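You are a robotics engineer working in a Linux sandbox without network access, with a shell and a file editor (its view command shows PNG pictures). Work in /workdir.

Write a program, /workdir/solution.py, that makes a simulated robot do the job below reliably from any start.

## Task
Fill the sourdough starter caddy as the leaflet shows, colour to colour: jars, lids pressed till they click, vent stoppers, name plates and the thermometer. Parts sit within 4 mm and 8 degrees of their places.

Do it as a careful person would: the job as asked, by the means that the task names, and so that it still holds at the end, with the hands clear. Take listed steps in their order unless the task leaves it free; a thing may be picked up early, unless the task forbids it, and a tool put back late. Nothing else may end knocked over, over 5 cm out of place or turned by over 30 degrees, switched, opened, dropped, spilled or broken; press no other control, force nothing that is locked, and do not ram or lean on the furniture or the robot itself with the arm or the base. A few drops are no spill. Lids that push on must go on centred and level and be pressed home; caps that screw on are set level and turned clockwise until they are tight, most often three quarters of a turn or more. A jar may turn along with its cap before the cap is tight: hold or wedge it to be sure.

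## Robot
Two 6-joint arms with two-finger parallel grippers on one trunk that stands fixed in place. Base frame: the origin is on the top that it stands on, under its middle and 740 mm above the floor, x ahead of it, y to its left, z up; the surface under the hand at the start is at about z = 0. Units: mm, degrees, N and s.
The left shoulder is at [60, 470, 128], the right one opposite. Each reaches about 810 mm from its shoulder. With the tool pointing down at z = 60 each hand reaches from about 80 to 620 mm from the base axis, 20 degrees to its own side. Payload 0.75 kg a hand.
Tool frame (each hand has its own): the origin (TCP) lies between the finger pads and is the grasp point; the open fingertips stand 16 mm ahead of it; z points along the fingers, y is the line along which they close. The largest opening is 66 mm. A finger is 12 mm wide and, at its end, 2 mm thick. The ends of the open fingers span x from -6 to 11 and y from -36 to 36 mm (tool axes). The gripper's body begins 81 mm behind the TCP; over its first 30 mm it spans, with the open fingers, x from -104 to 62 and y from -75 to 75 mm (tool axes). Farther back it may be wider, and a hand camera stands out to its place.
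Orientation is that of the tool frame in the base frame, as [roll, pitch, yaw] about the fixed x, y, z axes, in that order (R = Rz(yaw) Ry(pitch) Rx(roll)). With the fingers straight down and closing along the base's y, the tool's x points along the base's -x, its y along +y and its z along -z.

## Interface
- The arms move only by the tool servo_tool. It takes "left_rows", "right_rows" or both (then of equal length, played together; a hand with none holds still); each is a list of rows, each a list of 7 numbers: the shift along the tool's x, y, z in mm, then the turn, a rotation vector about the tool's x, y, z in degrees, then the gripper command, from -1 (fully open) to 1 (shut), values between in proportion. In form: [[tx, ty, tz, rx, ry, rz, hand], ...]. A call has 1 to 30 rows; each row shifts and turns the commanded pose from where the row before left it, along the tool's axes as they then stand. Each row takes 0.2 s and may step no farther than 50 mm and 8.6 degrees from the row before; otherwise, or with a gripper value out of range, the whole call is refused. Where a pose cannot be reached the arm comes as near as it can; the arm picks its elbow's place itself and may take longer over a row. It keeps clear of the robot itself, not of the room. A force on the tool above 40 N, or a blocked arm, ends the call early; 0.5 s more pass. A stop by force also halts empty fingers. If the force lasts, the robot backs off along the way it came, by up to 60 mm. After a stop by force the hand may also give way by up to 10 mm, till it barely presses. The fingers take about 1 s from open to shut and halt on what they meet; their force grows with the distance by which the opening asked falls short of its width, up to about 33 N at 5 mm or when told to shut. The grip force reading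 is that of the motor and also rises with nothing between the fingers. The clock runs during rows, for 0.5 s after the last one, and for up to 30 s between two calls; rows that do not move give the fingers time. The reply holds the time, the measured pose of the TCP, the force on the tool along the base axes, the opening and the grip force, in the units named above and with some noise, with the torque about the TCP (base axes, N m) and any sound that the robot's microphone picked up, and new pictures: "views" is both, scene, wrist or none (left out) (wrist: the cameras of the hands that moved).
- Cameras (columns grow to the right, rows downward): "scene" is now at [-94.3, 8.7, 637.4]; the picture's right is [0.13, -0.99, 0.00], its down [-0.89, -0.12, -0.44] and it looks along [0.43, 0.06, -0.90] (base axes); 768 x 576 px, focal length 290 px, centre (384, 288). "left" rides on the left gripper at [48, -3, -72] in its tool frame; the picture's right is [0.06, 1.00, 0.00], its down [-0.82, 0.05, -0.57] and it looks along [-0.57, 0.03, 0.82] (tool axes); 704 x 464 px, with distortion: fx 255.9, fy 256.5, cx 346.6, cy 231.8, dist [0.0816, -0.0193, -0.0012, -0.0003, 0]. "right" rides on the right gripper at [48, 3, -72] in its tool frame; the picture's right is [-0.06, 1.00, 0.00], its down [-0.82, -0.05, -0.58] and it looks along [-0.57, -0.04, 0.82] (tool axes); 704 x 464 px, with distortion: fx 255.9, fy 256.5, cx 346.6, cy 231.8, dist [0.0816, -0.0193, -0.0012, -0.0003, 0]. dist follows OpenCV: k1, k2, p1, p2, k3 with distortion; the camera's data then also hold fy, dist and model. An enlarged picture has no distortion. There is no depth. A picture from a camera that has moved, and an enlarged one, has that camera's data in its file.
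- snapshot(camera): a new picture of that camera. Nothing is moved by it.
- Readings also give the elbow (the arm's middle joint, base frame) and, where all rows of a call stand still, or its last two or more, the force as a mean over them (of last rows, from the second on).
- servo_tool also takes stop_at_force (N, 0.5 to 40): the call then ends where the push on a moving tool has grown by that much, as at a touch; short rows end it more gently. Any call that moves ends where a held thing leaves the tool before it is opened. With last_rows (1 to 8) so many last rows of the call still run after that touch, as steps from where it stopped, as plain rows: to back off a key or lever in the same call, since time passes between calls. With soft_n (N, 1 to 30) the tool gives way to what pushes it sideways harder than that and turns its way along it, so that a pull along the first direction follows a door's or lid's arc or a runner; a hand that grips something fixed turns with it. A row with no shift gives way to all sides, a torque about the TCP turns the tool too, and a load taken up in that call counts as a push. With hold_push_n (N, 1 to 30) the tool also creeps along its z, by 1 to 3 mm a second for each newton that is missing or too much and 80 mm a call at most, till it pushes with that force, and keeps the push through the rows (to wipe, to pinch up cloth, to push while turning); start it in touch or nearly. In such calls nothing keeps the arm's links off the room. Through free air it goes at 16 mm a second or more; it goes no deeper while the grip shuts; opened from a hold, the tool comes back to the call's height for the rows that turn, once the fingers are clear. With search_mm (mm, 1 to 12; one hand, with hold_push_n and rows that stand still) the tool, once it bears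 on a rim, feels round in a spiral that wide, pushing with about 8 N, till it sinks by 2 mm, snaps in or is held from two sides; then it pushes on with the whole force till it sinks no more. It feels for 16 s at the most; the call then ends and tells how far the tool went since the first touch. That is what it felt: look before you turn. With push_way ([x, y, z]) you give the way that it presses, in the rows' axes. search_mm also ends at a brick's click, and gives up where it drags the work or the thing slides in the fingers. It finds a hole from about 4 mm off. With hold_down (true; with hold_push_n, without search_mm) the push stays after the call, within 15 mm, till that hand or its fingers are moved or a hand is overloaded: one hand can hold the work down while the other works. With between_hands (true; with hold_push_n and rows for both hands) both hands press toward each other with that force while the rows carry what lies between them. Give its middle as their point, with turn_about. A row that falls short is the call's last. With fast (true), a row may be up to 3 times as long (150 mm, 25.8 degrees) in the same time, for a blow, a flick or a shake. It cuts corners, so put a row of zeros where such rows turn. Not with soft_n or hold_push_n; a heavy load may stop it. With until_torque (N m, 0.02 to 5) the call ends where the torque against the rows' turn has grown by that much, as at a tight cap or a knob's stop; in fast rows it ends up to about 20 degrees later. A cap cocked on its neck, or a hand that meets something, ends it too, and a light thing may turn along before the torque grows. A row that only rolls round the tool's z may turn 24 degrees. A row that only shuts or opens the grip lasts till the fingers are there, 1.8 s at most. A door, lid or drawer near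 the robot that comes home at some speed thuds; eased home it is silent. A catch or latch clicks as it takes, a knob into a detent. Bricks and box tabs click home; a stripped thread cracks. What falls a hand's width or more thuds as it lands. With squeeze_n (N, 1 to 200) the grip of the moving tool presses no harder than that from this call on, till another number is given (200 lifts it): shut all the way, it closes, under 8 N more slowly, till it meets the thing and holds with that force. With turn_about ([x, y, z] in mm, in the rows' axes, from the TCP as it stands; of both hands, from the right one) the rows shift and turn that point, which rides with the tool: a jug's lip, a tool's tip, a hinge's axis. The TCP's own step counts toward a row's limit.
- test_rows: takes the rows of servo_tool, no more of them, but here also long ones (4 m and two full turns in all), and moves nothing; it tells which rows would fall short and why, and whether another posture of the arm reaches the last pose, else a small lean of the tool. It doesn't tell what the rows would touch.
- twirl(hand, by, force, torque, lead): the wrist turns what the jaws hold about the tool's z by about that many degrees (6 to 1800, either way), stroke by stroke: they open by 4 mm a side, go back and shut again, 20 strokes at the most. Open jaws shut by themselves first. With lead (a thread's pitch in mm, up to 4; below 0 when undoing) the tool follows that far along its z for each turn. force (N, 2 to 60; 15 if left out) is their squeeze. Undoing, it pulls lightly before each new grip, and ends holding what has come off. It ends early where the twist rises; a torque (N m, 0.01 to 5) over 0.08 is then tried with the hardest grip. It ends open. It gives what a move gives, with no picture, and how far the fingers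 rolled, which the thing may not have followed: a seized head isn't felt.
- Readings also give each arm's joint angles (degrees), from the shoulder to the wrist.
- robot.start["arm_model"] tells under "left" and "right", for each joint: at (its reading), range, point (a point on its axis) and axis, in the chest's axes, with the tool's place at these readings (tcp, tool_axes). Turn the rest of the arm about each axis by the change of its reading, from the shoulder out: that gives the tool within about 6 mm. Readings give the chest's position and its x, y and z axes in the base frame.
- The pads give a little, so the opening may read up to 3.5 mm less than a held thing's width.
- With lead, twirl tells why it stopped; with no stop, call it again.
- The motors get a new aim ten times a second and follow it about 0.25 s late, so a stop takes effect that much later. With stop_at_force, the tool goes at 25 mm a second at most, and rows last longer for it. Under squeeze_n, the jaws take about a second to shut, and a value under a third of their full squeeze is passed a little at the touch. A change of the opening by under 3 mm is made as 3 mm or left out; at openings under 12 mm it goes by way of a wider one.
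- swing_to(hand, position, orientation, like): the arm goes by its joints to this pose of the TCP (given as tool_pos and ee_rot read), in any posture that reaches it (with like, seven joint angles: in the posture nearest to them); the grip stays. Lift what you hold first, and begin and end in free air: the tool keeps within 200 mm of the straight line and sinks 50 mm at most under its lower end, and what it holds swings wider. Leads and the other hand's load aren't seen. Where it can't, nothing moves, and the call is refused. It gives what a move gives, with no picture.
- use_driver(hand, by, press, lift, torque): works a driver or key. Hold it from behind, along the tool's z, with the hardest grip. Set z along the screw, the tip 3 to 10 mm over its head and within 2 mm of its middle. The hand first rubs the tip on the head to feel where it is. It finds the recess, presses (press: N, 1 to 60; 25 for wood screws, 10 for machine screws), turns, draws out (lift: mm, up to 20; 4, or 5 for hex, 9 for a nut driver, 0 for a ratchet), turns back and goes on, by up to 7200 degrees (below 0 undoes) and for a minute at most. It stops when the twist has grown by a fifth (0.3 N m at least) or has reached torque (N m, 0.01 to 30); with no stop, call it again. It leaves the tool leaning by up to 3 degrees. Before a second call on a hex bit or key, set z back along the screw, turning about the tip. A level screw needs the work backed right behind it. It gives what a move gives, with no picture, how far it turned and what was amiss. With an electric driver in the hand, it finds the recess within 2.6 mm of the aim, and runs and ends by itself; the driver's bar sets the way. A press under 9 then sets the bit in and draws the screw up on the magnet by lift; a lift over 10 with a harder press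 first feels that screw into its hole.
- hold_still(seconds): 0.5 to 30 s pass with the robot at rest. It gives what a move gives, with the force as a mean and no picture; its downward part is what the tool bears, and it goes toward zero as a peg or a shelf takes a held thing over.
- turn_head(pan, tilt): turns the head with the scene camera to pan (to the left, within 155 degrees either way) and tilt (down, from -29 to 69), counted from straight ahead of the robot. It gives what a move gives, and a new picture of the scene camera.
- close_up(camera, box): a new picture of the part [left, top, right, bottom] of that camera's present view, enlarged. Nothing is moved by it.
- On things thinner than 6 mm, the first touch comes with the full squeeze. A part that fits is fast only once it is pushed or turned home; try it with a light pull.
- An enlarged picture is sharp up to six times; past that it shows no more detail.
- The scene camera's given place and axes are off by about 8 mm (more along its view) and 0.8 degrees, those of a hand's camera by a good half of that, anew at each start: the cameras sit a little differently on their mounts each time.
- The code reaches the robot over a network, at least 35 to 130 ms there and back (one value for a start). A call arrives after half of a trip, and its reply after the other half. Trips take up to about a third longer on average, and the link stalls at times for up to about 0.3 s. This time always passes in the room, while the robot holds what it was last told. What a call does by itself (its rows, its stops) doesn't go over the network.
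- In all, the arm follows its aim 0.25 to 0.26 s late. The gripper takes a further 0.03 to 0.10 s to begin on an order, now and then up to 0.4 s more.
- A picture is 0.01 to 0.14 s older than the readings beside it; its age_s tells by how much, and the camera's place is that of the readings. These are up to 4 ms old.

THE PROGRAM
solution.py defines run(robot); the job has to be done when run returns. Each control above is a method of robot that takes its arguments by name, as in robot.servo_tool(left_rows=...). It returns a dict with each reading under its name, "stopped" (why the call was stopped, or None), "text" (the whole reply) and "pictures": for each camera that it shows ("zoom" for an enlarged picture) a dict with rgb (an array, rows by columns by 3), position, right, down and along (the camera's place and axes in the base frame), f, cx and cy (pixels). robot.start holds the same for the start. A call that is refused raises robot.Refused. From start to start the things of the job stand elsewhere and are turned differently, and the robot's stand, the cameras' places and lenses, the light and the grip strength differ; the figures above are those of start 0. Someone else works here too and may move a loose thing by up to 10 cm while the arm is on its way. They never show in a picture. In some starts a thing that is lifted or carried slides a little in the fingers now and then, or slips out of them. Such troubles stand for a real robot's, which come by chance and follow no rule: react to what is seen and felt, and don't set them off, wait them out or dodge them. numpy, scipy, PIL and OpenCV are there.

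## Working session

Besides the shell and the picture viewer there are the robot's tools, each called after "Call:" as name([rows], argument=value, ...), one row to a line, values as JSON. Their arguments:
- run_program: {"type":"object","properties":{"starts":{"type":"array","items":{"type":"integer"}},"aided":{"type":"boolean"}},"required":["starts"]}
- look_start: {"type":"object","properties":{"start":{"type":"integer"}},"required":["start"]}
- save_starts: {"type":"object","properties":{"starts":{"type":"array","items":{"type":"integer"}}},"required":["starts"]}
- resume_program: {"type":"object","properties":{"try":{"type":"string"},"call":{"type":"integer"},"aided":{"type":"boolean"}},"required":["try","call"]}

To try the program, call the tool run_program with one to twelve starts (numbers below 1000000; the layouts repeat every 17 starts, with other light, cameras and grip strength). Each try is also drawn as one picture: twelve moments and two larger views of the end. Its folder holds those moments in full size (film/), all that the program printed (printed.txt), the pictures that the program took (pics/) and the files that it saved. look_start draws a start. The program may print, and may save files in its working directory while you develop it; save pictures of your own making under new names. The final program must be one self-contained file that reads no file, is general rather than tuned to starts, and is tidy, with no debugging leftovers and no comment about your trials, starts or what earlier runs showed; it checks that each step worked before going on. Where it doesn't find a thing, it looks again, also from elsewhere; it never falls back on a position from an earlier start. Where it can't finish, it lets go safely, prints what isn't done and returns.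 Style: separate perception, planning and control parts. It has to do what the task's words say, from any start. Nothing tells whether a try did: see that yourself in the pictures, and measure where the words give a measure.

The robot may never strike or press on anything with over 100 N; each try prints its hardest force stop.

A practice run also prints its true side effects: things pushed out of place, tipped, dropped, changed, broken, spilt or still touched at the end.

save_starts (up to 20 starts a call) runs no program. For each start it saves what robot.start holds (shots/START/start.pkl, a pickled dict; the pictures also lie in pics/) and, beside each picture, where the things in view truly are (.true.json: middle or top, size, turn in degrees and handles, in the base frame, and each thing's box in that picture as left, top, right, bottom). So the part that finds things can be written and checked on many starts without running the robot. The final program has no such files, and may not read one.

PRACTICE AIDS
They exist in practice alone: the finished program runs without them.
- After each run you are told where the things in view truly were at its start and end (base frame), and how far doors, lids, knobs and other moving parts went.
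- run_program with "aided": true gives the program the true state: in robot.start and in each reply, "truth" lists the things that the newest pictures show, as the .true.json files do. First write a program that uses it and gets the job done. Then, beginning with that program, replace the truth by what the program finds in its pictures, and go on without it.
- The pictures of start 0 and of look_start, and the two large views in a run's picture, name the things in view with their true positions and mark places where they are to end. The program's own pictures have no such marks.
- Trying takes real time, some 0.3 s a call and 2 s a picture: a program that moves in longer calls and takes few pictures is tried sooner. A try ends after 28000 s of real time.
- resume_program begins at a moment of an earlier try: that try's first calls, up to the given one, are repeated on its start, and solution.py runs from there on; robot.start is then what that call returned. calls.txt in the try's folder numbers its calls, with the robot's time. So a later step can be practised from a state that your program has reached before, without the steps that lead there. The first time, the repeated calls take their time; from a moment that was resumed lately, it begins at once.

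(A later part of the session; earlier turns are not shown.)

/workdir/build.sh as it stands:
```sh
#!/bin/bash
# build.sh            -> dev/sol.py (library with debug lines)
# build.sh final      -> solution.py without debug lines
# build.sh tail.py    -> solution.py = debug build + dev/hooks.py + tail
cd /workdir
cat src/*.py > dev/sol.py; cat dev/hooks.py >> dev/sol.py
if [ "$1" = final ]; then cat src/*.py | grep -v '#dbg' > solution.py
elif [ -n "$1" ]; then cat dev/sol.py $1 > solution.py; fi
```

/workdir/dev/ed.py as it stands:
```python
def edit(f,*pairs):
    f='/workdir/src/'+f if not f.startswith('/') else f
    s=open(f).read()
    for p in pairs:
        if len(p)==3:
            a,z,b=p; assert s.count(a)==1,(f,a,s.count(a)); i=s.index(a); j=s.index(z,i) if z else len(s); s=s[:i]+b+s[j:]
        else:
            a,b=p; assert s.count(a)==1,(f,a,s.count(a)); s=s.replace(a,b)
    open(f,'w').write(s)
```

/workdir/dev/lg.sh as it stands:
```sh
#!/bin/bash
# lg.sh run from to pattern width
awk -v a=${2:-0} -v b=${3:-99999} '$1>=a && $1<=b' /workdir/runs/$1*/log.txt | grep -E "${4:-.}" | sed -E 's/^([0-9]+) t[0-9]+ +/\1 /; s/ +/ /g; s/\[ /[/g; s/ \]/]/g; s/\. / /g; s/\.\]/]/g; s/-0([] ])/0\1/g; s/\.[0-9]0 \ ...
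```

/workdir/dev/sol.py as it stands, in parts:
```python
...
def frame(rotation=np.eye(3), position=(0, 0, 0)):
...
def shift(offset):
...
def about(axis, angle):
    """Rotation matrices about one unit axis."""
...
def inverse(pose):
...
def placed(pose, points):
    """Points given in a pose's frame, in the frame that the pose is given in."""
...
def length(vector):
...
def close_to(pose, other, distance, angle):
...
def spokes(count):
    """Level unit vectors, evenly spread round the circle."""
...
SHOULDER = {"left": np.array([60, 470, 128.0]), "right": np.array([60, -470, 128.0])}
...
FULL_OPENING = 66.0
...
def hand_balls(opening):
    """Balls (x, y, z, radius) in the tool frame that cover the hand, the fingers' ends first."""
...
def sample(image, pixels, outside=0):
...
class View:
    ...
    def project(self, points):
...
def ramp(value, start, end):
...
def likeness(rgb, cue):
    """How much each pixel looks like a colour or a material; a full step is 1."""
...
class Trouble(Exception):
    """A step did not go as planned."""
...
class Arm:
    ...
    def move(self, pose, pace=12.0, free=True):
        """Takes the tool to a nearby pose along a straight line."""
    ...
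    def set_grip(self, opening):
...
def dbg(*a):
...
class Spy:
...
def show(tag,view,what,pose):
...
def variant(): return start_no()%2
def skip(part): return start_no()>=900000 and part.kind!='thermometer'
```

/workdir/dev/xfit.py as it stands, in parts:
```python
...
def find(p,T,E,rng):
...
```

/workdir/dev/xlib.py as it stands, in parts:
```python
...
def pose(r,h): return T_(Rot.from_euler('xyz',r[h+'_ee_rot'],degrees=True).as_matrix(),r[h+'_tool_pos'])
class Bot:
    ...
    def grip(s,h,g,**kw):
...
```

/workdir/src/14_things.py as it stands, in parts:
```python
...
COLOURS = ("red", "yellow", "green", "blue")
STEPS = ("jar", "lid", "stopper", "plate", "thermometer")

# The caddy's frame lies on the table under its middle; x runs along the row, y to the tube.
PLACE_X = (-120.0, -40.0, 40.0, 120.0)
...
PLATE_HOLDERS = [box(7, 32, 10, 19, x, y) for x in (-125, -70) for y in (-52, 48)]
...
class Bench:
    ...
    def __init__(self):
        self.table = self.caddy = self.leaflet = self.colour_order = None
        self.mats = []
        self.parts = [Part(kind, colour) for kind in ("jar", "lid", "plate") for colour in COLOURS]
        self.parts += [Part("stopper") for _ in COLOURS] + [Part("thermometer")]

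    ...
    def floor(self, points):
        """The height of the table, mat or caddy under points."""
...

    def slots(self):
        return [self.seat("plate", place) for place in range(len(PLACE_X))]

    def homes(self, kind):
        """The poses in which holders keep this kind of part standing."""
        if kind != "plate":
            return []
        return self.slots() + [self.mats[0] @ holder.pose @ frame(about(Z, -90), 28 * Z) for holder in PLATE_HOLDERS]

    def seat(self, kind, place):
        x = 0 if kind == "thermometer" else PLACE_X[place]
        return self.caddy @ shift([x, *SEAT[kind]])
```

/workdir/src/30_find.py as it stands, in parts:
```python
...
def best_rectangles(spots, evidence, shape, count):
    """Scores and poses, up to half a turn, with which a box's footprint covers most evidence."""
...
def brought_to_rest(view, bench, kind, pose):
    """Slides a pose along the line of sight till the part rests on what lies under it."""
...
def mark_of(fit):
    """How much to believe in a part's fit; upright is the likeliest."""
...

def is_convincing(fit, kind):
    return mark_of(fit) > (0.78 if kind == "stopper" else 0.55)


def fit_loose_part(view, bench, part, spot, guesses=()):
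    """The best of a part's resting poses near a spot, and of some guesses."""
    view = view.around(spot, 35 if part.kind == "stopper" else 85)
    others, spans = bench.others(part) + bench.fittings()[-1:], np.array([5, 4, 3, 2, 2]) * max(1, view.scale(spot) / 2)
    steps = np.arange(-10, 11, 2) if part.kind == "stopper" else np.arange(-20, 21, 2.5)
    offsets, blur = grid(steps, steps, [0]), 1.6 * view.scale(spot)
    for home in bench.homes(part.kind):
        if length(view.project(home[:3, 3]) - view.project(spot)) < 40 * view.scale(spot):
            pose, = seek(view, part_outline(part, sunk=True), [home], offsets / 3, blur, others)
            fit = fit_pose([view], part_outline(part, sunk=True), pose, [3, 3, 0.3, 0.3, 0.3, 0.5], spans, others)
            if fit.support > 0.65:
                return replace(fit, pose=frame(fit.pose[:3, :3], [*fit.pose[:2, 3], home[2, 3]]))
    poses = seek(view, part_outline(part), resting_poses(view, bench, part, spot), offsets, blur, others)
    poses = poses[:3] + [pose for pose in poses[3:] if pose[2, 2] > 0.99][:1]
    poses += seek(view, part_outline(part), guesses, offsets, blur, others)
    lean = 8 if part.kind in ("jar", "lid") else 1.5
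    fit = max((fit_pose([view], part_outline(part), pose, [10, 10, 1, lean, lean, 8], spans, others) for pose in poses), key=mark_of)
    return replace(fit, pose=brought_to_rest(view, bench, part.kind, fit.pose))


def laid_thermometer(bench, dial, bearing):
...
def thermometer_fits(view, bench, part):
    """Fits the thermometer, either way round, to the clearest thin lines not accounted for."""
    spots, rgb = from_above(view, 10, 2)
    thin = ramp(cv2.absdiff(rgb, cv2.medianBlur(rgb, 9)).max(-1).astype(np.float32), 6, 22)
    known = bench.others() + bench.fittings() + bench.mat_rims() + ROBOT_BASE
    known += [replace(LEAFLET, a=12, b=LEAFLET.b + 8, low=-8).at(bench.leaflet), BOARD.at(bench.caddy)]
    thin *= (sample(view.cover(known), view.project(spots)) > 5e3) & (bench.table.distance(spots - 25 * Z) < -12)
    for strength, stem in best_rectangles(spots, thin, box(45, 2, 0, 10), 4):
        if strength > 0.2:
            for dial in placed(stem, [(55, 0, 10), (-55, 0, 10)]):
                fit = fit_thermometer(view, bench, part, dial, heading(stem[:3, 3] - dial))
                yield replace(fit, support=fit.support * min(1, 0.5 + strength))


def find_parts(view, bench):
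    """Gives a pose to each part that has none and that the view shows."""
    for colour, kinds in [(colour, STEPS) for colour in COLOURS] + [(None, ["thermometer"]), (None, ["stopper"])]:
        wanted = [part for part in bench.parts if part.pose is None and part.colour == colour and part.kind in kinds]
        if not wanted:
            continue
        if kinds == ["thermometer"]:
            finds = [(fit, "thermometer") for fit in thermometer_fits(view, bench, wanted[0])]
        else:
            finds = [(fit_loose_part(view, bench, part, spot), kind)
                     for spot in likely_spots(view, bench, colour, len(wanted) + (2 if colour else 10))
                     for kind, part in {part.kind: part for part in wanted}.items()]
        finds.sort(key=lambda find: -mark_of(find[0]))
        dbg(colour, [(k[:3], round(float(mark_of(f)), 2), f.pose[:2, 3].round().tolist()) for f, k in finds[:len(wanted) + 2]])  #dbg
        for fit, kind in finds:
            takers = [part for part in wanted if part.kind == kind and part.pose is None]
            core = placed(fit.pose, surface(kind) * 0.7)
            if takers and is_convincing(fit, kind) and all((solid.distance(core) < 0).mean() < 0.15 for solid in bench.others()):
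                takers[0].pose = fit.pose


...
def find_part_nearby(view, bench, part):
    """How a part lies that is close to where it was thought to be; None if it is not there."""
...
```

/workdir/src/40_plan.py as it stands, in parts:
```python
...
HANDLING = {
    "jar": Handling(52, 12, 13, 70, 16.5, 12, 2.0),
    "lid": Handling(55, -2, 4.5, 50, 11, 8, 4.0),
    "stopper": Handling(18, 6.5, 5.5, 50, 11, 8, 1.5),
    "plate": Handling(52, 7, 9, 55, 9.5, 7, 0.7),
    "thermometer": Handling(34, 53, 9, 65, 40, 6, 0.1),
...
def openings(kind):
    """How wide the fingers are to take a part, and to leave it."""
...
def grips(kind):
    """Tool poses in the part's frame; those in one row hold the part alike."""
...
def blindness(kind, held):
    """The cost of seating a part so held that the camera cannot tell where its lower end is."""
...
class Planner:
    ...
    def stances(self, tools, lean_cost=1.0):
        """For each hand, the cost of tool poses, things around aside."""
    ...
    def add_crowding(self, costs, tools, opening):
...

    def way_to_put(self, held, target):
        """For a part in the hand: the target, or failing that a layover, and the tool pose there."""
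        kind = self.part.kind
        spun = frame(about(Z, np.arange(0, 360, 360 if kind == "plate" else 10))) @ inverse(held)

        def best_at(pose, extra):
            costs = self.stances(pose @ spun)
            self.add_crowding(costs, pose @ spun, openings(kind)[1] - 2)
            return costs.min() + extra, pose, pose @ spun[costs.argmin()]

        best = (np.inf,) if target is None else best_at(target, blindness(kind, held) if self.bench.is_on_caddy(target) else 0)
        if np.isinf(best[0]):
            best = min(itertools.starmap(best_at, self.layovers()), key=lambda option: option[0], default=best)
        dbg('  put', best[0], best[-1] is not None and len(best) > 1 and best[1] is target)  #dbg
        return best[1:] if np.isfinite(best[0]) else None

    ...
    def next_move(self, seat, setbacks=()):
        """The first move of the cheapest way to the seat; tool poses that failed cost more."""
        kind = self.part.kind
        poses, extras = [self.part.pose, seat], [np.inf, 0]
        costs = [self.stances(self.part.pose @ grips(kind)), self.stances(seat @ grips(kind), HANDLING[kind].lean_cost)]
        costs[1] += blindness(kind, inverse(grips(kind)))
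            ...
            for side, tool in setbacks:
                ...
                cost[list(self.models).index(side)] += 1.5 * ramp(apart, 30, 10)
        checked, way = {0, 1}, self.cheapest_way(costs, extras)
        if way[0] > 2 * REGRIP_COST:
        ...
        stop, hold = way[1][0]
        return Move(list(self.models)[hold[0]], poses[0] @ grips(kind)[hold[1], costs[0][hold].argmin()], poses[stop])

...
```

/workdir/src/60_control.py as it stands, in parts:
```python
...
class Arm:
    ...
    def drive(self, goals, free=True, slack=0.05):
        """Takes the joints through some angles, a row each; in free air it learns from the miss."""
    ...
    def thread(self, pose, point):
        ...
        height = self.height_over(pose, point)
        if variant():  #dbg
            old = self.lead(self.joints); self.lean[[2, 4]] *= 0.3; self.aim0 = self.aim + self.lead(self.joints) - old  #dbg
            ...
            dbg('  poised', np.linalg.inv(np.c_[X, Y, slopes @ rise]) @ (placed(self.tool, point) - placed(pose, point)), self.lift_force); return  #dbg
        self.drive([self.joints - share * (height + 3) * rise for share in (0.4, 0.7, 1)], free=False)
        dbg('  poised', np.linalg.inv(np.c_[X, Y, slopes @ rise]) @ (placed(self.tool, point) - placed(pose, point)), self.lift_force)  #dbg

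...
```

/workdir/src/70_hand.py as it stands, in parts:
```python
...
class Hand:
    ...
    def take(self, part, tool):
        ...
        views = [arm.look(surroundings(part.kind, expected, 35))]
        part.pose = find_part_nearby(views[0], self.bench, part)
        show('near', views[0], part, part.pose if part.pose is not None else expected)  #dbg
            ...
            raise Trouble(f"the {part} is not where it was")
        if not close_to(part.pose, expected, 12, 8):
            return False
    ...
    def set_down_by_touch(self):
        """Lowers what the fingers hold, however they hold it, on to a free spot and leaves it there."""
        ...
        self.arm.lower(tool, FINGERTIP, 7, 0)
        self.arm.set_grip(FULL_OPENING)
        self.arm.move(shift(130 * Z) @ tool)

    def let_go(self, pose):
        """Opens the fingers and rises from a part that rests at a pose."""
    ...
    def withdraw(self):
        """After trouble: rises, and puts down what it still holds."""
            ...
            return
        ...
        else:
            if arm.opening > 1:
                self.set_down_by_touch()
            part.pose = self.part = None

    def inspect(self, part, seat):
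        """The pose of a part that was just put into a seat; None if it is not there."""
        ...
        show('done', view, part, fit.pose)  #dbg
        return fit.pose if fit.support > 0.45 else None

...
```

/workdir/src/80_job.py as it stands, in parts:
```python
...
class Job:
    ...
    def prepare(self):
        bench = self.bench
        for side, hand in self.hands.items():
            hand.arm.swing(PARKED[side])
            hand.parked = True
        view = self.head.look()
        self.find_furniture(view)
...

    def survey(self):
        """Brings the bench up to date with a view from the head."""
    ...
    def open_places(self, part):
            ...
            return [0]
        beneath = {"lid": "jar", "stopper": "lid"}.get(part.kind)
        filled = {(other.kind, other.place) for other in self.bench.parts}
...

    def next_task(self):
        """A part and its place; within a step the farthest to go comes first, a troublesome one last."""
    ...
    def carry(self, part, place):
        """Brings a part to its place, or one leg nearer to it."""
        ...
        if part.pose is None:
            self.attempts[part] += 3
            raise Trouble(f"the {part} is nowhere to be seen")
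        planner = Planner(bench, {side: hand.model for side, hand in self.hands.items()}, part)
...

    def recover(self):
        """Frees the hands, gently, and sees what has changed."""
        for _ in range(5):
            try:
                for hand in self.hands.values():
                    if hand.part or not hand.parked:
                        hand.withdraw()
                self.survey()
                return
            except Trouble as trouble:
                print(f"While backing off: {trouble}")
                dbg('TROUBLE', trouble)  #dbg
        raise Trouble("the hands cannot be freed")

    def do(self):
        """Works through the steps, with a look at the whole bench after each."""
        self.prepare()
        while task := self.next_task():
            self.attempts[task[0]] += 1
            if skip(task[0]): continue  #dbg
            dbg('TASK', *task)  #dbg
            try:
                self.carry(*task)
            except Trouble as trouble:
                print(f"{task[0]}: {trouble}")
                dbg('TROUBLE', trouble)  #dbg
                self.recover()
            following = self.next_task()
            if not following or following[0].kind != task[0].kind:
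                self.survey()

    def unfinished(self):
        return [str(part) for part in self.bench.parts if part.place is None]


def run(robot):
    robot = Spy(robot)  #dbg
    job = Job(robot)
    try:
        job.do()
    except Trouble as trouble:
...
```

```bash
cd /workdir/dev; cat > /tmp/e.py <<'EOF'
from ed import edit
edit('14_things.py',
 ('''        self.mats = []
''','''        self.mats = []
        self.mirages = []       # kinds and places of parts that were seen from afar but were not there
'''),
 ('''    def homes(self, kind):''','''    def seat(self''','''    def is_filled(self, kind, place):
        return any((part.kind, part.place) == (kind, place) for part in self.parts)

    def is_ready(self, kind, place):
        """Whether what a part sits on is in place."""
        return kind not in BENEATH or self.is_filled(BENEATH[kind], place)

    def homes(self, kind):
        """The poses in which the caddy or a holder keeps this kind of part standing."""
        holders = [self.mats[0] @ holder.pose @ frame(about(Z, -90), 28 * Z) for holder in PLATE_HOLDERS if kind == "plate"]
        return holders + [self.seat(kind, place) for place in range(len(PLACE_X)) if self.is_ready(kind, place)]

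'''),
 ('''STEPS = ("jar", "lid", "stopper", "plate", "thermometer")
''','''STEPS = ("jar", "lid", "stopper", "plate", "thermometer")
BENEATH = {"lid": "jar", "stopper": "lid"}
'''))
edit('80_job.py',
 ('''        beneath = {"lid"''','''    def next_task''','''        bench = self.bench
        return [place for place, colour in enumerate(bench.colour_order) if part.colour in (colour, None)
                and bench.is_ready(part.kind, place) and not bench.is_filled(part.kind, place)]

'''),
 ('''            self.attempts[part] += 3
            raise Trouble(f"the {part} cannot be reached")''','''            self.attempts[part] += 1
            bench.doubt(part)
            raise Trouble(f"the {part} cannot be reached")'''))
edit('14_things.py',
 ('''    def slots(self):''','''    def doubt(self, part):
        """Gives up the pose of a part, and keeps in mind that it misled."""
        self.mirages.append((part.kind, part.pose[:3, 3]))
        part.pose = None

    def slots(self):'''))
edit('70_hand.py',
 ('''        part.pose = find_part_nearby(views[0]''','''        if not close_to(part.pose, expected''','''        found = find_part_nearby(views[0], self.bench, part)
        show('near', views[0], part, found if found is not None else expected)  #dbg
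        if found is None:
            self.bench.doubt(part)
            raise Trouble(f"the {part} is not where it was")
        part.pose = found
'''),
 ('''        return fit.pose if fit.support > 0.45 else None''','''        return fit.pose if fit.support > 0.45 and solidity(view, part, fit.pose) > 0.7 else None'''))
edit('30_find.py',
 ('''def is_convincing(''','''def solidity(view, part, pose):
    """How much of a stopper's cap has its colour; the outlines of the other parts tell enough."""
    if part.kind != "stopper":
        return 1
    cap = placed(pose, np.r_[3 * spokes(8), 6 * spokes(16)] + 12 * Z)
    return likeness(sample(view.rgb, view.project(cap)), "grey").mean()


def is_convincing('''),
 ('''            if fit.support > 0.65:
''','''            if fit.support > 0.65 and solidity(view, part, fit.pose) > 0.7:
'''),
 ('''spans, others) for pose in poses), key=mark_of)
    return replace(fit, pose=brought_to_rest(view, bench, part.kind, fit.pose))
''','''spans, others) for pose in poses), key=mark_of)
    return replace(fit, pose=brought_to_rest(view, bench, part.kind, fit.pose),
                   support=fit.support * ramp(solidity(view, part, fit.pose), -0.5, 0.25))
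'''),
 ('''        finds.sort(key=lambda find: -mark_of(find[0]))
''','''        finds.sort(key=lambda find: suspicion(bench, *find) - mark_of(find[0]))
'''),
 ('''def find_parts(''','''def suspicion(bench, fit, kind):
    """Grows with each time that a part was sought in vain where this fit has it."""
    return sum(0.3 for sought, spot in bench.mirages if sought == kind and length(spot - fit.pose[:3, 3]) < 25)


def find_parts('''),
 ('''    for strength, stem in best_rectangles(spots, thin''','''    thin *= np.min([length((spots - shoulder)[..., :2]) for shoulder in SHOULDER.values()], 0) < 760
    for strength, stem in best_rectangles(spots, thin'''))
edit('40_plan.py',
 ('''    def way_to_put(''','''    def off_ground(self, tools):
        """Tool poses raised till the fingers' ends clear the ground, and the cost of the shallower grip."""
        handling = HANDLING[self.part.kind]
        ends = placed(tools, hand_balls(handling.width + 8)[:12, :3])
        rise = (self.bench.floor(ends) + 0.7 - ends[..., 2]).max(-1).clip(0)
        return shift(rise[..., None] * Z) @ tools, np.where(rise < handling.depth + 1, 1.5 * np.sqrt(rise), np.inf)

    def way_to_put('''),
 ('''            self.add_crowding(costs, pose @ spun, openings(kind)[1] - 2)''','''            self.add_crowding(costs, self.off_ground(pose @ spun)[0], openings(kind)[1] - 2)'''),
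 ('''        costs = [self.stances(self.part.pose @ grips(kind))''','''        checked, way''','''        takes, shallow = self.off_ground(self.part.pose @ grips(kind))
        costs = [self.stances(takes) + shallow,
                 self.stances(seat @ grips(kind), HANDLING[kind].lean_cost) + blindness(kind, inverse(grips(kind)))]
        for tools, cost, opening in zip((takes, seat @ grips(kind)), costs, openings(kind)):
            self.add_crowding(cost, tools, opening)
            for side, tool in setbacks:
                apart = np.abs((tools - tool)[..., :3, :] * [40, 40, 40, 1]).max((-1, -2))
                cost[list(self.models).index(side)] += 1.5 * ramp(apart, 30, 10)
'''),
 ('''poses[0] @ grips(kind)[hold[1], costs[0][hold].argmin()]''','''takes[hold[1], costs[0][hold].argmin()]'''))
EOF
python3 /tmp/e.py 2>&1 || (cp /tmp/e.py ./_e.py; python3 _e.py); cd ..; ./build.sh; cd dev; cat data.py; (time python3 p1.py) > /tmp/p1.txt 2>&1 & (time python3 s2.py) > /tmp/s2.txt 2>&1; wait; cat /tmp/p1.txt /tmp/s2.txt
```

```text
Traceback (most recent call last):
  File "/tmp/e.py", line 1, in <module>
    from ed import edit
ModuleNotFoundError: No module named 'ed'
import sol
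from sol import *
sys.path.insert(0,'/workdir'); from mont import mont
RUNS=sorted(glob.glob('/workdir/runs/00[78]_*'),key=lambda r:int(r.split('start')[1])%17)
def mosaic(n):
    P=[loadpic(RUNS[n]+'/pics/%03d_zoom.png'%i) for i in range(4,10)]
    rgb=np.vstack([np.hstack([p['rgb'] for p in P[k:k+3]]) for k in (0,3)]); p=P[0]
    big=cv2.resize(loadpic(RUNS[n]+'/pics/003_scene.png')['rgb'],None,fx=3,fy=3,interpolation=cv2.INTER_CUBIC); t=int(864-p['cy']); big[t:t+1152]=rgb[:1728-t]
    v=View(big,p['f'],np.array([1152,864])-.5,camera_pose(p))
    c=sample(v.rgb,v.project(grid(range(100,600,10),range(-500,500,10),[0]))).astype(float); c=c[c[:,1]>np.percentile(c[:,1],45)]
    v.rgb=cv2.transform(big,np.diag([185,170,138]/np.median(c,0)))
    return v
def truth(n):
    t=json.load(open('/workdir/shots/%d/pics/000_scene.true.json'%n)); return t['things']
def bgr(rgb): return np.ascontiguousarray(np.clip(rgb,0,255).astype(np.uint8)[...,::-1])
0 4s j0 24:L-105>L40 | l0 13:R32 | l2 10:R24 | s1 13:R-24 | s2 12:R-24 | s3 12:R-24 | t0 17:R105>R80
1 4s l3 11:R24 | p0 12:L8 | p2 11:L0 | p3 22:L24>R-8 | t0 13:R64
2 3s l0 13:R32 | l1 10:R24 | s0 15:R40 | s1 12:R-24 | s2 11:R16 | p2 12:L8 | t0 15:R64
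3 5s j2 15:L48 | l0 14:R16>L0 | l1 13:R8>L0 | s0 15:L40 | s1 17:R-16>L0 | s2 18:L64
4 7s l0 11:R24 | l3 15:R32 | s0 14:R-24 | s1 16:R56 | s2 27:R-105>L56 | p2 20:L0>R0 | p3 20:L0>R0
5 6s l0 12:R24 | l1 11:R24 | s0 14:R-24 | s1 39:R-135>R56 | s2 13:R-24 | s3 15:R40
6 5s j2 13:L40 | l2 12:R24 | p0 20:L0>R-8 | p1 11:L0 | p2 15:L8 | p3 20:L0>R-8 | t0 14:R72
7 4s p0 20:L0>R-8 | p1 20:L0>R-8 | p2 20:L0>R-8 | p3 20:L0>R-8
8 5s j3 19:L48>R0 | l0 11:R24 | s0 14:R-24 | p2 13:L0 | p3 20:L0>R0
9 7s l0 12:R24 | l1 11:L24 | l2 14:R8>L0 | l3 13:R0>L0 | s0 15:R-32 | s2 15:R40 | p0 22:L16>R-16 | p2 21:L16>L0 | t0 14:R90>L80
10 5s j0 17:L56 | j1 16:L56 | j3 11:L32 | p0 13:L48 | p1 14:L-24 | p2 11:L-16 | t0 19:R105>R80
11 4s j1 15:L48 | l0 13:R0>L0 | l1 13:R8>L0 | s0 12:L-24 | s2 15:R-32 | s3 15:L40
12 6s j3 16:L56 | l0 14:R16>L0 | s0 17:R0>L0 | s1 17:R0>L0 | s2 13:R-24 | s3 16:R56 | p0 13:L8 | p2 10:L0 | t0 10:R72
13 5s j2 12:L0>R0 | p1 14:L48 | p2 20:L0>R0 | p3 20:L0>R0
14 3s l0 12:R24 | s0 14:R-24 | s3 16:R64
15 4s l0 11:R24 | s0 12:R-24 | p3 20:L0>R0
16 5s j0 14:L56 | j1 16:L48 | j3 12:L-8>R0 | l0 12:L24 | s0 15:R40 | s1 10:R-16 | p3 20:L0>R0

real	1m21.781s
user	1m14.427s
sys	0m7.118s
0 14.0s True med 2.1 []
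1 12.1s True med 1.9 []
2 11.9s True med 4.0 []
3 12.8s True med 1.7 []
4 13.0s True med 2.4 [] stopper [  9. -13.  -4.] 0+85; blue jar [0. 0. 4.] 0+10;
5 11.8s True med 4.3 [] stopper [ 7.  2. -4.] 0+85; yellow jar [2. 9. 0.] 0+0;
6 12.2s True med 2.3 []
7 12.7s True med 3.1 []
8 12.2s True med 2.6 []
9 12.0s True med 3.9 []
10 11.7s True med 3.1 []
11 11.9s True med 2.5 [] yellow jar [2. 9. 1.] 90-1;
12 12.4s True med 2.3 []
13 12.6s True med 1.1 []
14 11.3s True med 2.4 [] stopper [ 5. -4. -4.] 0+85;
15 11.7s True med 3.4 [] blue jar [2. 3. 5.] 0+14;
16 11.0s True med 2.6 []

real	3m29.538s
user	3m27.056s
sys	0m0.856s
```

```bash
cd /workdir/dev; grep -c solidity ../src/30_find.py; cat > _e.py <<'EOF'
from ed import edit
edit('80_job.py',
 ('''    def recover(self):''',None,'''    def recover(self):
        """Frees the hands, gently, and sees what has changed."""
        for hand in self.hands.values():
            if hand.part or not hand.parked:
                hand.withdraw()
        self.survey()

    def advance(self, part, place):
        """Does one task, with a look at the whole bench if it ends a step."""
        self.carry(part, place)
        following = self.next_task()
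        if not following or following[0].kind != part.kind:
            self.survey()

    def do(self):
        ready = succeeds(self.prepare, "getting ready", 3)
        while ready and (task := self.next_task()):
            self.attempts[task[0]] += 1
            if skip(task[0]): continue  #dbg
            dbg('TASK', *task)  #dbg
            if not succeeds(functools.partial(self.advance, *task), f"placing the {task[0]}"):
                ready = succeeds(self.recover, "backing off", 6)
        for hand in self.hands.values():
            if hand.part:
                succeeds(hand.set_down_by_touch, "letting go", 2)
            succeeds(hand.park, "clearing the hands", 2)

    def unfinished(self):
        return [str(part) for part in self.bench.parts if part.place is None]


def succeeds(action, name, tries=1):
    """Tries an action; a picture that upsets the fitting counts as trouble, too."""
    for _ in range(tries):
        try:
            action()
            return True
        except (Trouble, ValueError, IndexError, cv2.error) as trouble:
            print(f"While {name}: {trouble}")
            dbg('TROUBLE', trouble, '' if isinstance(trouble, Trouble) else __import__('traceback').format_exc())  #dbg
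    return False


def run(robot):
    robot = Spy(robot)  #dbg
    job = Job(robot)
    job.do()
    print("Not done: " + ", ".join(job.unfinished()) if job.unfinished() else "The caddy is filled.")
'''))
edit('70_hand.py',
 ('''        self.arm.set_grip(FULL_OPENING)
        self.arm.move(shift(130 * Z) @ tool)
''','''        self.arm.set_grip(FULL_OPENING)
        self.part.pose = self.part = None
        self.arm.move(shift(130 * Z) @ tool)
'''),
 ('''        else:
            if arm.opening > 1:
                self.set_down_by_touch()
            part.pose = self.part = None
''','''        elif arm.opening > 1:
            self.set_down_by_touch()
        else:
            part.pose = self.part = None
'''))
EOF
python3 _e.py; cd ..; ./build.sh dev/none.py; python3 -c "import solution"
```

```text
3
```

Call:
run_program(starts=[137,124,143,128], aided=true)

```text
start 137: the program ran to its end; ended at 967 s after 857 calls; force stops 0; side effects: none; picture: runs/022_start137/film.png
truly, at the start (base frame, mm): starter caddy middle [275.0, 15.0, 32.0], turned 3.0 degrees; rye starter jar middle [117.0, 248.0, 39.0], turned 15.0 degrees; vent stopper middle [470.0, -63.0, 13.0], turned 178.0 degrees; rye name plate middle [258.0, 317.0, 28.0], turned -90.0 degrees; wheat starter jar middle [509.0, 136.0, 39.0], turned 36.0 degrees; vent stopper middle [378.0, -386.0, 23.0], turned -114.0 degrees; wheat name plate middle [312.0, 417.0, 28.0], turned -90.0 degrees; spelt starter jar middle [387.0, 395.0, 49.0], turned 33.0 degrees; vent stopper middle [189.0, -337.0, 13.0], turned 167.0 degrees; spelt name plate middle [257.0, 417.0, 28.0], turned -90.0 degrees; barley starter jar middle [379.0, 525.0, 44.0], turned -67.0 degrees; vent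 stopper middle [285.0, -92.0, 13.0], turned 50.0 degrees; barley name plate middle [313.0, 317.0, 28.0], turned -90.0 degrees; dial thermometer middle [359.0, -258.0, 20.0], turned 121.0 degrees; red jar lid middle [296.0, -515.0, 9.0], turned 166.0 degrees; yellow jar lid middle [345.0, -147.0, 15.0], turned 164.0 degrees
truly, at the end (base frame, mm): starter caddy middle [275.0, 15.0, 32.0], turned 3.0 degrees; rye starter jar middle [156.0, 16.0, 63.0], turned 155.0 degrees; vent stopper middle [235.0, 21.0, 111.0], turned -157.0 degrees; rye name plate middle [159.0, -42.0, 42.0], turned 3.0 degrees; wheat starter jar middle [235.0, 21.0, 63.0], turned 22.0 degrees; vent stopper middle [155.0, 16.0, 111.0], turned -54.0 degrees; wheat name plate middle [238.0, -38.0, 42.0], turned 3.0 degrees; spelt starter jar middle [316.0, 25.0, 63.0], turned 18.0 degrees; vent stopper middle [395.0, 29.0, 111.0], turned 68.0 degrees; spelt name plate middle [319.0, -33.0, 42.0], turned 3.0 degrees; barley starter jar middle [395.0, 29.0, 63.0], turned 108.0 degrees; vent stopper middle [316.0, 25.0, 111.0], turned 54.0 degrees; barley name plate middle [399.0, -28.0, 42.0], turned 3.0 degrees; dial thermometer middle [272.0, 69.0, 83.0], turned 84.0 degrees; red jar lid middle [156.0, 16.0, 100.0], turned -101.0 degrees; yellow jar lid middle [235.0, 21.0, 100.0], turned 137.0 degrees
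While placing the red jar: stopped in row 6 (left hand): the held thing left the tool; the commanded pose is now the measured one
The caddy is filled.

start 124: the program ran to its end; ended at 947 s after 818 calls; force stops 0; side effects: none; picture: runs/022_start124/film.png
truly, at the start (base frame, mm): starter caddy middle [235.0, 135.0, 32.0], turned 162.0 degrees; rye starter jar middle [401.0, 587.0, 49.0], turned -177.0 degrees; vent stopper middle [550.0, -5.0, 13.0], turned 7.0 degrees; rye name plate middle [281.0, 408.0, 28.0], turned -86.0 degrees; wheat starter jar middle [626.0, 510.0, 39.0], turned -36.0 degrees; vent stopper middle [295.0, -222.0, 23.0], turned 35.0 degrees; wheat name plate middle [329.0, 511.0, 28.0], turned -86.0 degrees; spelt starter jar middle [483.0, 264.0, 39.0], turned -155.0 degrees; vent stopper middle [221.0, -362.0, 13.0], turned 68.0 degrees; spelt name plate middle [274.0, 507.0, 28.0], turned -86.0 degrees; barley starter jar middle [395.0, 415.0, 49.0], turned 29.0 degrees; vent stopper middle [533.0, -176.0, 13.0], turned -17.0 degrees; barley name plate middle [336.0, 412.0, 28.0], turned -86.0 degrees; dial thermometer middle [250.0, -119.0, 25.0], turned 115.0 degrees; red jar lid middle [567.0, -249.0, 9.0], turned 165.0 degrees; yellow jar lid middle [370.0, -95.0, 19.0], turned -121.0 degrees
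truly, at the end (base frame, mm): starter caddy middle [235.0, 135.0, 32.0], turned 162.0 degrees; rye starter jar middle [347.0, 90.0, 63.0], turned 112.0 degrees; vent stopper middle [347.0, 89.0, 111.0], turned 108.0 degrees; rye name plate middle [365.0, 144.0, 42.0], turned 162.0 degrees; wheat starter jar middle [271.0, 114.0, 63.0], turned -95.0 degrees; vent stopper middle [271.0, 114.0, 111.0], turned 107.0 degrees; wheat name plate middle [289.0, 170.0, 42.0], turned 161.0 degrees; spelt starter jar middle [195.0, 140.0, 63.0], turned 176.0 degrees; vent stopper middle [195.0, 140.0, 111.0], turned 14.0 degrees; spelt name plate middle [213.0, 194.0, 42.0], turned 162.0 degrees; barley starter jar middle [119.0, 165.0, 63.0], turned -44.0 degrees; vent stopper middle [119.0, 165.0, 111.0], turned 119.0 degrees; barley name plate middle [138.0, 219.0, 42.0], turned 161.0 degrees; dial thermometer middle [218.0, 81.0, 83.0], turned -139.0 degrees; red jar lid middle [347.0, 90.0, 100.0], turned 36.0 degrees; yellow jar lid middle [271.0, 114.0, 100.0], turned 170.0 degrees
The caddy is filled.

start 143: the program ran to its end; ended at 912 s after 812 calls; force stops 0; side effects: none; picture: runs/022_start143/film.png
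truly, at the start (base frame, mm): starter caddy middle [241.0, -46.0, 32.0], turned 4.0 degrees; rye starter jar middle [116.0, 184.0, 43.0], turned 92.0 degrees; vent stopper middle [249.0, -518.0, 23.0], turned -46.0 degrees; rye name plate middle [171.0, 184.0, 28.0], turned -91.0 degrees; wheat starter jar middle [441.0, 293.0, 49.0], turned 24.0 degrees; vent stopper middle [476.0, -205.0, 13.0], turned -41.0 degrees; wheat name plate middle [228.0, 283.0, 28.0], turned -91.0 degrees; spelt starter jar middle [461.0, 42.0, 39.0], turned 40.0 degrees; vent stopper middle [453.0, -247.0, 13.0], turned 3.0 degrees; spelt name plate middle [173.0, 284.0, 28.0], turned -91.0 degrees; barley starter jar middle [377.0, 129.0, 49.0], turned -178.0 degrees; vent stopper middle [259.0, -622.0, 13.0], turned 48.0 degrees; barley name plate middle [226.0, 183.0, 28.0], turned -91.0 degrees; dial thermometer middle [222.0, -247.0, 10.0], turned 83.0 degrees; red jar lid middle [504.0, -534.0, 19.0], turned -45.0 degrees; yellow jar lid middle [379.0, -606.0, 9.0], turned 61.0 degrees
truly, at the end (base frame, mm): starter caddy middle [241.0, -46.0, 32.0], turned 4.0 degrees; rye starter jar middle [121.0, -46.0, 63.0], turned -144.0 degrees; vent stopper middle [121.0, -46.0, 111.0], turned 55.0 degrees; rye name plate middle [124.0, -103.0, 42.0], turned 4.0 degrees; wheat starter jar middle [201.0, -41.0, 63.0], turned -29.0 degrees; vent stopper middle [281.0, -36.0, 111.0], turned 16.0 degrees; wheat name plate middle [205.0, -98.0, 42.0], turned 4.0 degrees; spelt starter jar middle [281.0, -36.0, 63.0], turned 56.0 degrees; vent stopper middle [201.0, -41.0, 111.0], turned 49.0 degrees; spelt name plate middle [285.0, -93.0, 42.0], turned 4.0 degrees; barley starter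 jar middle [360.0, -31.0, 63.0], turned 57.0 degrees; vent stopper middle [360.0, -31.0, 111.0], turned 133.0 degrees; barley name plate middle [364.0, -88.0, 42.0], turned 3.0 degrees; dial thermometer middle [237.0, 9.0, 83.0], turned 63.0 degrees; red jar lid middle [121.0, -46.0, 100.0], turned 39.0 degrees; yellow jar lid middle [201.0, -41.0, 100.0], turned -172.0 degrees
The caddy is filled.

start 128: the program ran to its end; ended at 915 s after 804 calls; force stops 0; side effects: none; picture: runs/022_start128/film.png
truly, at the start (base frame, mm): starter caddy middle [218.0, 143.0, 32.0], turned -1.0 degrees; rye starter jar middle [428.0, 613.0, 44.0], turned -49.0 degrees; vent stopper middle [107.0, -75.0, 13.0], turned 150.0 degrees; rye name plate middle [189.0, 398.0, 28.0], turned -88.0 degrees; wheat starter jar middle [383.0, 490.0, 49.0], turned -106.0 degrees; vent stopper middle [264.0, -29.0, 13.0], turned -138.0 degrees; wheat name plate middle [240.0, 500.0, 28.0], turned -88.0 degrees; spelt starter jar middle [366.0, 359.0, 49.0], turned -116.0 degrees; vent stopper middle [487.0, -325.0, 13.0], turned -9.0 degrees; spelt name plate middle [185.0, 498.0, 28.0], turned -88.0 degrees; barley starter jar middle [92.0, 291.0, 39.0], turned -13.0 degrees; vent stopper middle [258.0, -256.0, 23.0], turned 42.0 degrees; barley name plate middle [244.0, 400.0, 28.0], turned -88.0 degrees; dial thermometer middle [256.0, -410.0, 10.0], turned -80.0 degrees; red jar lid middle [110.0, -321.0, 9.0], turned 178.0 degrees; yellow jar lid middle [89.0, -176.0, 9.0], turned -142.0 degrees
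truly, at the end (base frame, mm): starter caddy middle [218.0, 143.0, 32.0], turned -1.0 degrees; rye starter jar middle [98.0, 153.0, 63.0], turned 132.0 degrees; vent stopper middle [339.0, 147.0, 111.0], turned -157.0 degrees; rye name plate middle [97.0, 96.0, 42.0], turned -1.0 degrees; wheat starter jar middle [178.0, 152.0, 63.0], turned -149.0 degrees; vent stopper middle [258.0, 150.0, 111.0], turned -129.0 degrees; wheat name plate middle [176.0, 94.0, 42.0], turned -1.0 degrees; spelt starter jar middle [258.0, 150.0, 63.0], turned -146.0 degrees; vent stopper middle [99.0, 153.0, 111.0], turned 19.0 degrees; spelt name plate middle [257.0, 92.0, 42.0], turned -1.0 degrees; barley starter jar middle [338.0, 148.0, 63.0], turned 13.0 degrees; vent stopper middle [178.0, 152.0, 111.0], turned 116.0 degrees; barley name plate middle [337.0, 90.0, 42.0], turned -1.0 degrees; dial thermometer middle [219.0, 199.0, 83.0], turned -42.0 degrees; red jar lid middle [98.0, 153.0, 100.0], turned 66.0 degrees; yellow jar lid middle [178.0, 152.0, 100.0], turned 37.0 degrees
The caddy is filled.
```

```bash
cd /workdir; for s in 137 124 143 128; do echo == $s; grep -c HEARD runs/022_start$s/log.txt; grep -E "HEARD|TROUBLE" runs/022_start$s/log.txt | cut -c1-120; grep -c TASK runs/022_start$s/log.txt; grep -c poised runs/022_start$s/log.txt; done; n=$(grep TROUBLE runs/022_start137/log.txt | head -1 | cut -d' ' -f1); dev/lg.sh 022_start137 $((n-25)) $((n+45)) . 170
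```

```text
== 137
4
194 t235 TROUBLE stopped in row 6 (left hand): the held thing left the tool; the commanded pose is now the measured one 
286 t346   HEARD snap
323 t387   HEARD snap
363 t440   HEARD snap
397 t476   HEARD snap
25
21
== 124
4
289 t342   HEARD snap
315 t372   HEARD snap
373 t452   HEARD snap
458 t556   HEARD snap
26
20
== 143
4
251 t278   HEARD snap
285 t319   HEARD snap
319 t357   HEARD snap
358 t398   HEARD snap
21
17
== 128
4
265 t303   HEARD snap
302 t344   HEARD snap
341 t396   HEARD snap
376 t444   HEARD snap
21
18
169 caddy 0.85 125 [0.2 -0.3 0.1 -0.1 0 -0.1]
172 settle 3 .. [-0.1 -0.2 1.9] [0.7 0.7 0.4]
173 poised [0.4 0.3 -2.9] -2.70
177 lower 5.3/-2N 1.9/6N 1.6/15N p1.5 [-0.3 0 1.5 -0.3 -0.2 -0.2]
179 in hand 0.74 66 [0.2 0 -0.1 0 1.4 0] w 51.10 T[-0.5 0.6 2] tilt 1/0
179 height [-0.3 0.1 1.9 0.7 0.8 0]
182 inspect 0.72 62 [-0.2 -0.2 1.2 0 0.3 0] T[-0.2 0.6 0.1] tilt 0/0
182 TASK red jar 0
182 plan red jar 6.02 [(1, [153.0, 19.0], 'L', 0)]
185 nearby 0.78 [0.5 -2.4 0.3 0.1 -0.2 0]
187 second look 0.69 [-0.1 -0.1 0.1 0 -0.1 -0.9] T[0.3 1.1 0.6] tilt 0/0
187 settle 0 [-0.3 -0.6 -4.8] [-0.3 0 1.1]
189 settle 1 .. [-0.3 0.2 0.1] [0.4 0.1 -0.1]
190 gripped 50.80 33.00 6.30
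193 in hand 0.58 68 [-0.2 0 -0.1 -0.1 0.3 0] w 50.80 T[0.9 0.6 -0.3] tilt 0/0
193 put 0.01 True
194 TROUBLE stopped in row 6 (left hand): the held thing left the tool; the commanded pose is now the measured one 
208 survey caddy 0.94 276 [-0.4 -0.1 0 0 0 0]
208 survey jy 0.80/75 jg 0.76/72 jb 0.83/81 lr 0.99/110 ly 1.00/112 lg 0.99/111 lb 0.99/110 pr 1.00/70 py 1.00/71 pg 0.99/69 pb 1.00/70 s 1.00/87 s 1.00/87 s 0.95/73 s 0.
208 red [('jar', 0.78, [66.0, 177.0])]
208 bench jr(66,177,27/89) jy=1 jg=2 jb=3 lr(300,-516,9/0) ly(345,-144,15/13) lg(431,-468,9/0) lb(599,-196,9/0) pr(252,323,28/0) py(306,425,28/0) pg(251,423,28/0) pb(308,
208 TASK red jar 0
208 plan red jar 15.13 [(1, [153.0, 19.0], 'L', 40)]
211 nearby 0 [-20.3 -17.8 -1.4 110 -140.5 2.2]
211 TASK red jar 0
211 plan red jar 15.92 [(1, [153.0, 19.0], 'L', 48)]
215 nearby 0.75 [2.1 0.9 0.7 -0.2 0.3 0.2]
217 second look 0.67 [-0.6 -0.3 0.9 0.2 -0.2 0] T[0 0.5 1.5] tilt 90/90
217 settle 0 [-0.5 -0.8 -3.5] [-0.1 0.4 0.3]
220 settle 2 .. [-0.5 0.5 0.5] [0.5 -1.3 -0.9]
221 gripped 50.90 32.90 0.30
224 in hand 0.68 41 [0.6 0 0.5 -0.5 0.1 -0.6] w 50.90 T[0.3 1.1 1.6] tilt 89/89
224 put 2.45 True
227 in hand 0.93 56 [0.3 0.1 0.3 -0.1 1.2 -0.2] w 50.90 T[0.1 1.9 1.5] tilt 1/0
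228 caddy 0.92 104 [0.4 0.5 0.1 -0.3 0.1 0.1]
230 in hand 0.87 52 [0 0 0 0 0.1 0] w 50.90 T[-0.4 0.8 1] tilt 1/1
231 caddy 0.86 74 [0.7 0.3 0.3 -0.1 0.1 0]
233 settle 2 .. [-0.1 0.2 1.4] [0.8 -0.1 -0.3]
234 poised [0.7 -0.4 -2.3] 1.00
239 lower 13.6/14N p4.4 1.1/4N 0.9/11N p0.9 [-0.8 -0.8 0.8 -0.2 -0.5 0.2]
```

```bash
cd /workdir/dev; cat e1.py l2.py sl.py tr.py | head -90
```

```text
from data import *
import re,collections
D=collections.defaultdict(list); num=lambda s:np.array(re.findall(r'-?\d+\.?\d*',s),float)
for run in sorted(sum([glob.glob('../runs/%s*'%a) for a in sys.argv[1:]],[])):
    kind=None
    for l in open(run+'/log.txt'):
        if 'TASK' in l: kind=[k for k in STEPS if k in l][0]
        for tag in ('second look','in hand'):
            if tag in l and ' T[' in l:
                t=num(l.split(' T[')[1])
                if np.abs(t[:3]).max()<12: D[kind,tag].append(np.r_[t[:3],t[3]-t[4],num(l.split('[')[1])[:3]])
        if ' height ' in l: D[kind,'h'].append(num(l.split('[')[1])[2])
for (k,tag),v in sorted(D.items()):
    v=np.array(v)
    if tag=='h': print(k,'heights',np.sort(v).round(1).tolist() if k!='jar' else (v.mean(),v.std()))
    else: print(k,tag,len(v),'mean',v.mean(0),'sd',v.std(0),'max',np.abs(v).max(0))
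from jd import *
import re
kind=sys.argv[2]; rows=[]
for run in sorted(glob.glob('../runs/%s*'%sys.argv[1])):
    lines=[x for x in open(run+'/log.txt').read().split('\n') if 'HEARD' not in x]; L=loadlog(run); first=False
    for k,l in enumerate(lines):
        if 'TASK' in l: first=kind in l; name=l.split()[3]
        if ' plan ' in l and '(' in l: side={'L':'left','R':'right'}[re.search(r"'([LR])'",l)[1]]; ang=re.search(r"'[LR]', (-?\d+)",l)[1]
        if ' poised ' in l and first:
            first=bool(os.environ.get('ALL')); c=int([x for x in lines[k-4:k] if ' caddy ' in x][-1].split()[0])
            v,_,pose,b,held,tool=loadshow(run+'/o/%04d_caddy.pkl'%c); tr=L[c][2]['truth']
            R=about(Z,v.joints[0]); est=(tool@held)[:3,3]
            mine=min([t for t in tr if kind_colour(t['name'])[0]==kind],key=lambda t:length(est-t['centre']),default=None)
            cad=[t for t in tr if 'caddy' in t['name']]
            if kind in('lid','stopper'):
                under=min([t for t in tr if kind_colour(t['name'])[0]=={'lid':'jar','stopper':'lid'}[kind]],key=lambda t:length(est-t['centre']),default=None); tp=under and np.array(under['centre'])
            b.caddy=pose
            if kind=='stopper': seat=pose[:3,3]
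            else: pl=min(range(4),key=lambda p:length(b.seat(kind,p)[:3,3]-est)); seat=b.seat(kind,pl)[:3,3]
            ts=np.zeros(3)*np.nan
            if cad and kind!='stopper': b.caddy=frame(about(Z,cad[0]['yaw']),np.r_[cad[0]['centre'][:2],0]); ts=b.seat(kind,pl)[:3,3]
            if kind not in('lid','stopper'): tp=ts
            if mine is None or tp is None: continue
            pe=((mine['centre']-tp)-(est-seat))@R; po=np.array(re.findall(r'-?\d+\.\d*',l.split('[')[-1]),float); e=np.array(re.findall(r'-?\d+\.\d*',lines[k+1].split('[')[-1]),float)
            tot=pe[:2]+(po[:3]@R)[:2]; rows.append(np.r_[pe,po[:3]@R,tot])
            if len(sys.argv)<4: print(run[-3:],c,ang,'r%.0f'%length((est-SHOULDER[side])[:2]),'see',pe,'in ring',((tp-ts)@R)[:2],'poi',po[:3]@R,'tot %.1f'%length(tot),'h',e[2] if len(e)>2 else '?','tilt',mine['tilt'])
np.set_printoptions(precision=2); print(len(rows),np.nanmean(rows,0),np.nanstd(rows,0))
from jd import *
for run in sorted(glob.glob('../runs/%s*'%sys.argv[1])):
    if not os.path.exists(run+'/log.pkl'): continue
    L=loadlog(run); last=-9
    if not L or len(L[0])!=3: continue
    for i,(n,kw,r) in enumerate(L):
        if n=='servo_tool' and ('held thing' in str(r.get('stopped')) or 'thud' in str(r.get('heard'))):
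            s=[k for k in kw if 'rows' in k][0].split('_')[0]
            if i>last+2: print(run[8:],i,s,r[s+'_tool_pos'],len(kw[s+'_rows']),str(r['stopped'])[:18],r.get('heard'),[x[2].get(s+'_width') for x in L[i-3:i+1]])
            last=i
from jd import *
run=glob.glob('../runs/%s*'%sys.argv[1])[0]; L=loadlog(run); known=[]
a,z=(int(sys.argv[3]),int(sys.argv[4])) if len(sys.argv)>3 else (0,99999); out=[]
for i,(n,kw,r) in enumerate(L):
    for t in r.get('truth') or []:
        if sys.argv[2] in t['name']:
            k=(*map(int,t['centre']),t['tilt'])+((int(t['yaw']),) if 'plate' in t['name'] else ())
            if not any(np.abs(np.subtract(k,o)).max()<=1 for o in known):
                known.append(k)
                if a<=i<=z: out.append('%d:%s'%(i,str(k).replace(' ','')))
print(' '.join(out))
```

```bash
cd /workdir/dev; python3 e1.py 022; cat > v1.py <<'EOF'
from data import *
import re
for odd in (0,1):
  o=[]
  for run in sorted(sum([glob.glob('../runs/%s*'%a) for a in sys.argv[1:]],[])):
    if int(run.split('start')[1])%2!=odd: continue
    for l in open(run+'/log.txt'):
        if ' poised ' in l: o.append(np.array(re.findall(r'-?\d+\.\d*',l.split('[')[-1]),float)[:3])
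  o=np.array(o); print(odd,len(o),'rms %.2f'%np.sqrt((o[:,:2]**2).sum(1).mean()),np.percentile(length(o[:,:2]),[50,90,100]),o[:,2].mean())
EOF
python3 v1.py 022; for s in 137 124 128; do grep -B14 -A1 " height " ../runs/022_start$s/log.txt | awk '/TASK/{t=$0} / poised /{p=$0} / height /{split($0,a,"["); split(a[2],b," "); if (b[3]>5) print p "\n" $0}'; done
```

```text
jar heights (np.float64(1.83125), np.float64(0.5033869659615751))
jar in hand 65 mean [-0.1  0.5  1.3  0.1  0.   0.  -0.1] sd [1.1 1.2 0.8 0.8 0.3 0.  0.4] max [4.8 5.3 2.6 3.  1.2 0.1 1.3]
jar second look 17 mean [-1.3  1.2  0.2  0.2  0.   0.  -0.1] sd [1.6 1.7 1.1 0.4 0.5 0.2 1. ] max [4.9 6.  2.7 1.  1.7 0.4 3.2]
lid heights [2.9, 2.9, 3.0, 3.1, 3.2, 3.5, 3.5, 3.7, 3.8, 3.9, 4.3, 4.6, 4.7, 4.8, 5.3, 13.5, 13.6]
lid in hand 38 mean [ 0.5  0.5  2.3 -0.1 -0.1 -0.  -0.1] sd [1.6 1.3 1.1 2.1 0.2 0.  0.2] max [5.5 4.1 5.3 8.  0.6 0.1 1. ]
lid second look 13 mean [1.7 2.8 2.9 3.1 0.1 0.1 1.4] sd [2.6 3.1 2.1 4.2 0.3 0.3 1.8] max [ 5.4  7.4  5.2 11.   0.9  0.5  5.1]
plate heights [-0.4, -0.0, 0.1, 0.1, 0.2, 0.2, 0.3, 0.3, 0.3, 0.4, 0.5, 0.5, 0.5, 0.6, 0.9, 1.0, 7.4, 9.3]
plate in hand 86 mean [-0.   0.5 -0.2 -0.  -0.1 -0.  -0.1] sd [1.  0.9 0.7 0.9 0.3 0.1 1. ] max [4.1 2.3 2.3 3.  1.  0.2 5.8]
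plate second look 25 mean [-0.6  0.  -0.6  0.8  0.4 -0.1 -0.7] sd [1.5 0.9 0.9 0.4 0.4 0.2 0.8] max [4.3 2.2 2.3 1.  0.9 0.4 2.3]
stopper heights [-1.2, -0.9, -0.6, -0.3, -0.1, -0.0, 0.1, 0.1, 0.1, 0.2, 0.6, 0.7, 0.9, 1.0, 1.5, 2.3]
stopper in hand 64 mean [ 0.5 -0.1  1.7 -0.2 -0.  -0.  -0.1] sd [1.2 1.2 0.8 1.  0.3 0.  0.4] max [4.1 4.7 4.2 4.  1.4 0.1 2.3]
stopper second look 16 mean [ 0.8  0.3  1.5  0.3 -0.4  0.1  1.3] sd [2.3 1.5 1.2 0.6 0.8 0.8 1.2] max [4.6 4.  4.7 2.  2.5 2.3 4.2]
thermometer heights [1.4, 1.6, 2.1, 2.3, 41.8, 42.0, 42.3, 42.6]
thermometer in hand 26 mean [-0.2  0.2  2.3  0.  -0.1 -0.  -0.5] sd [1.2 0.8 0.4 0.8 0.3 0.3 1.1] max [2.9 1.7 3.3 2.  0.9 0.8 3.2]
thermometer second look 5 mean [ 0.7 -0.1  1.3  0.4  0.2  0.   1.2] sd [1.8 0.5 1.2 0.8 0.6 0.2 1.6] max [2.7 0.8 2.8 1.  0.9 0.3 4. ]
0 38 rms 0.96 [0.7 1.4 2.2] -2.0921052631578947
1 38 rms 1.18 [1.  1.8 2.4] -1.0736842105263158
355 t433   poised [-0.6  0.  -2.3] 0.10
360 t437   height [-0.2  0.6  5.3  0.   0.4 -0. ]
574 t652   poised [-0.6 -1.7  2.1] 3.00
579 t656   height [-0.  -2.3  9.3  0.4 -0.2  0.1]
793 t916   poised [0.1 1.  2.4] 3.40
797 t919   height [ 2.   1.  42.6  0.1 -2.6  0. ]
810 t929   poised [-0.2  1.1  2.4] 4.30
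814 t932   height [ 0.2  1.2 42.3  0.7 -1.5  0. ]
822 t938   poised [1.5 1.  1.6] 2.50
826 t941   height [ 1.6  2.1 41.8  1.  -1.2 -0. ]
418 t522   poised [0.7 0.1 2.6] 6.30
422 t525   height [ 1.4  1.7 13.5  0.6  0.3  0. ]
432 t533   poised [ 0.5 -0.2  1.7] -0.80
436 t536   height [ 2.   3.  13.6  0.6 -0.5 -0. ]
781 t918   poised [-1.3  0.6  2. ] 5.40
785 t922   height [-0.1  2.9 42.   0.9  1.  -0. ]
697 t802   poised [ 0.5 -0.3 -1.9] 5.70
701 t805   height [ 0.5  1.5  7.4  1.6 -0.2  0.1]
```

```bash
cd /workdir/dev; cat > _e.py <<'EOF'
from ed import edit
edit('60_control.py',("        if variant():  #dbg","        self.drive([self.joints - share",""))
EOF
python3 _e.py; cd ..; ./build.sh dev/none.py; python3 -c "import solution"; rm -rf runs/020*/pics runs/01[0-9]*/pics
```

```text
(no output)
```

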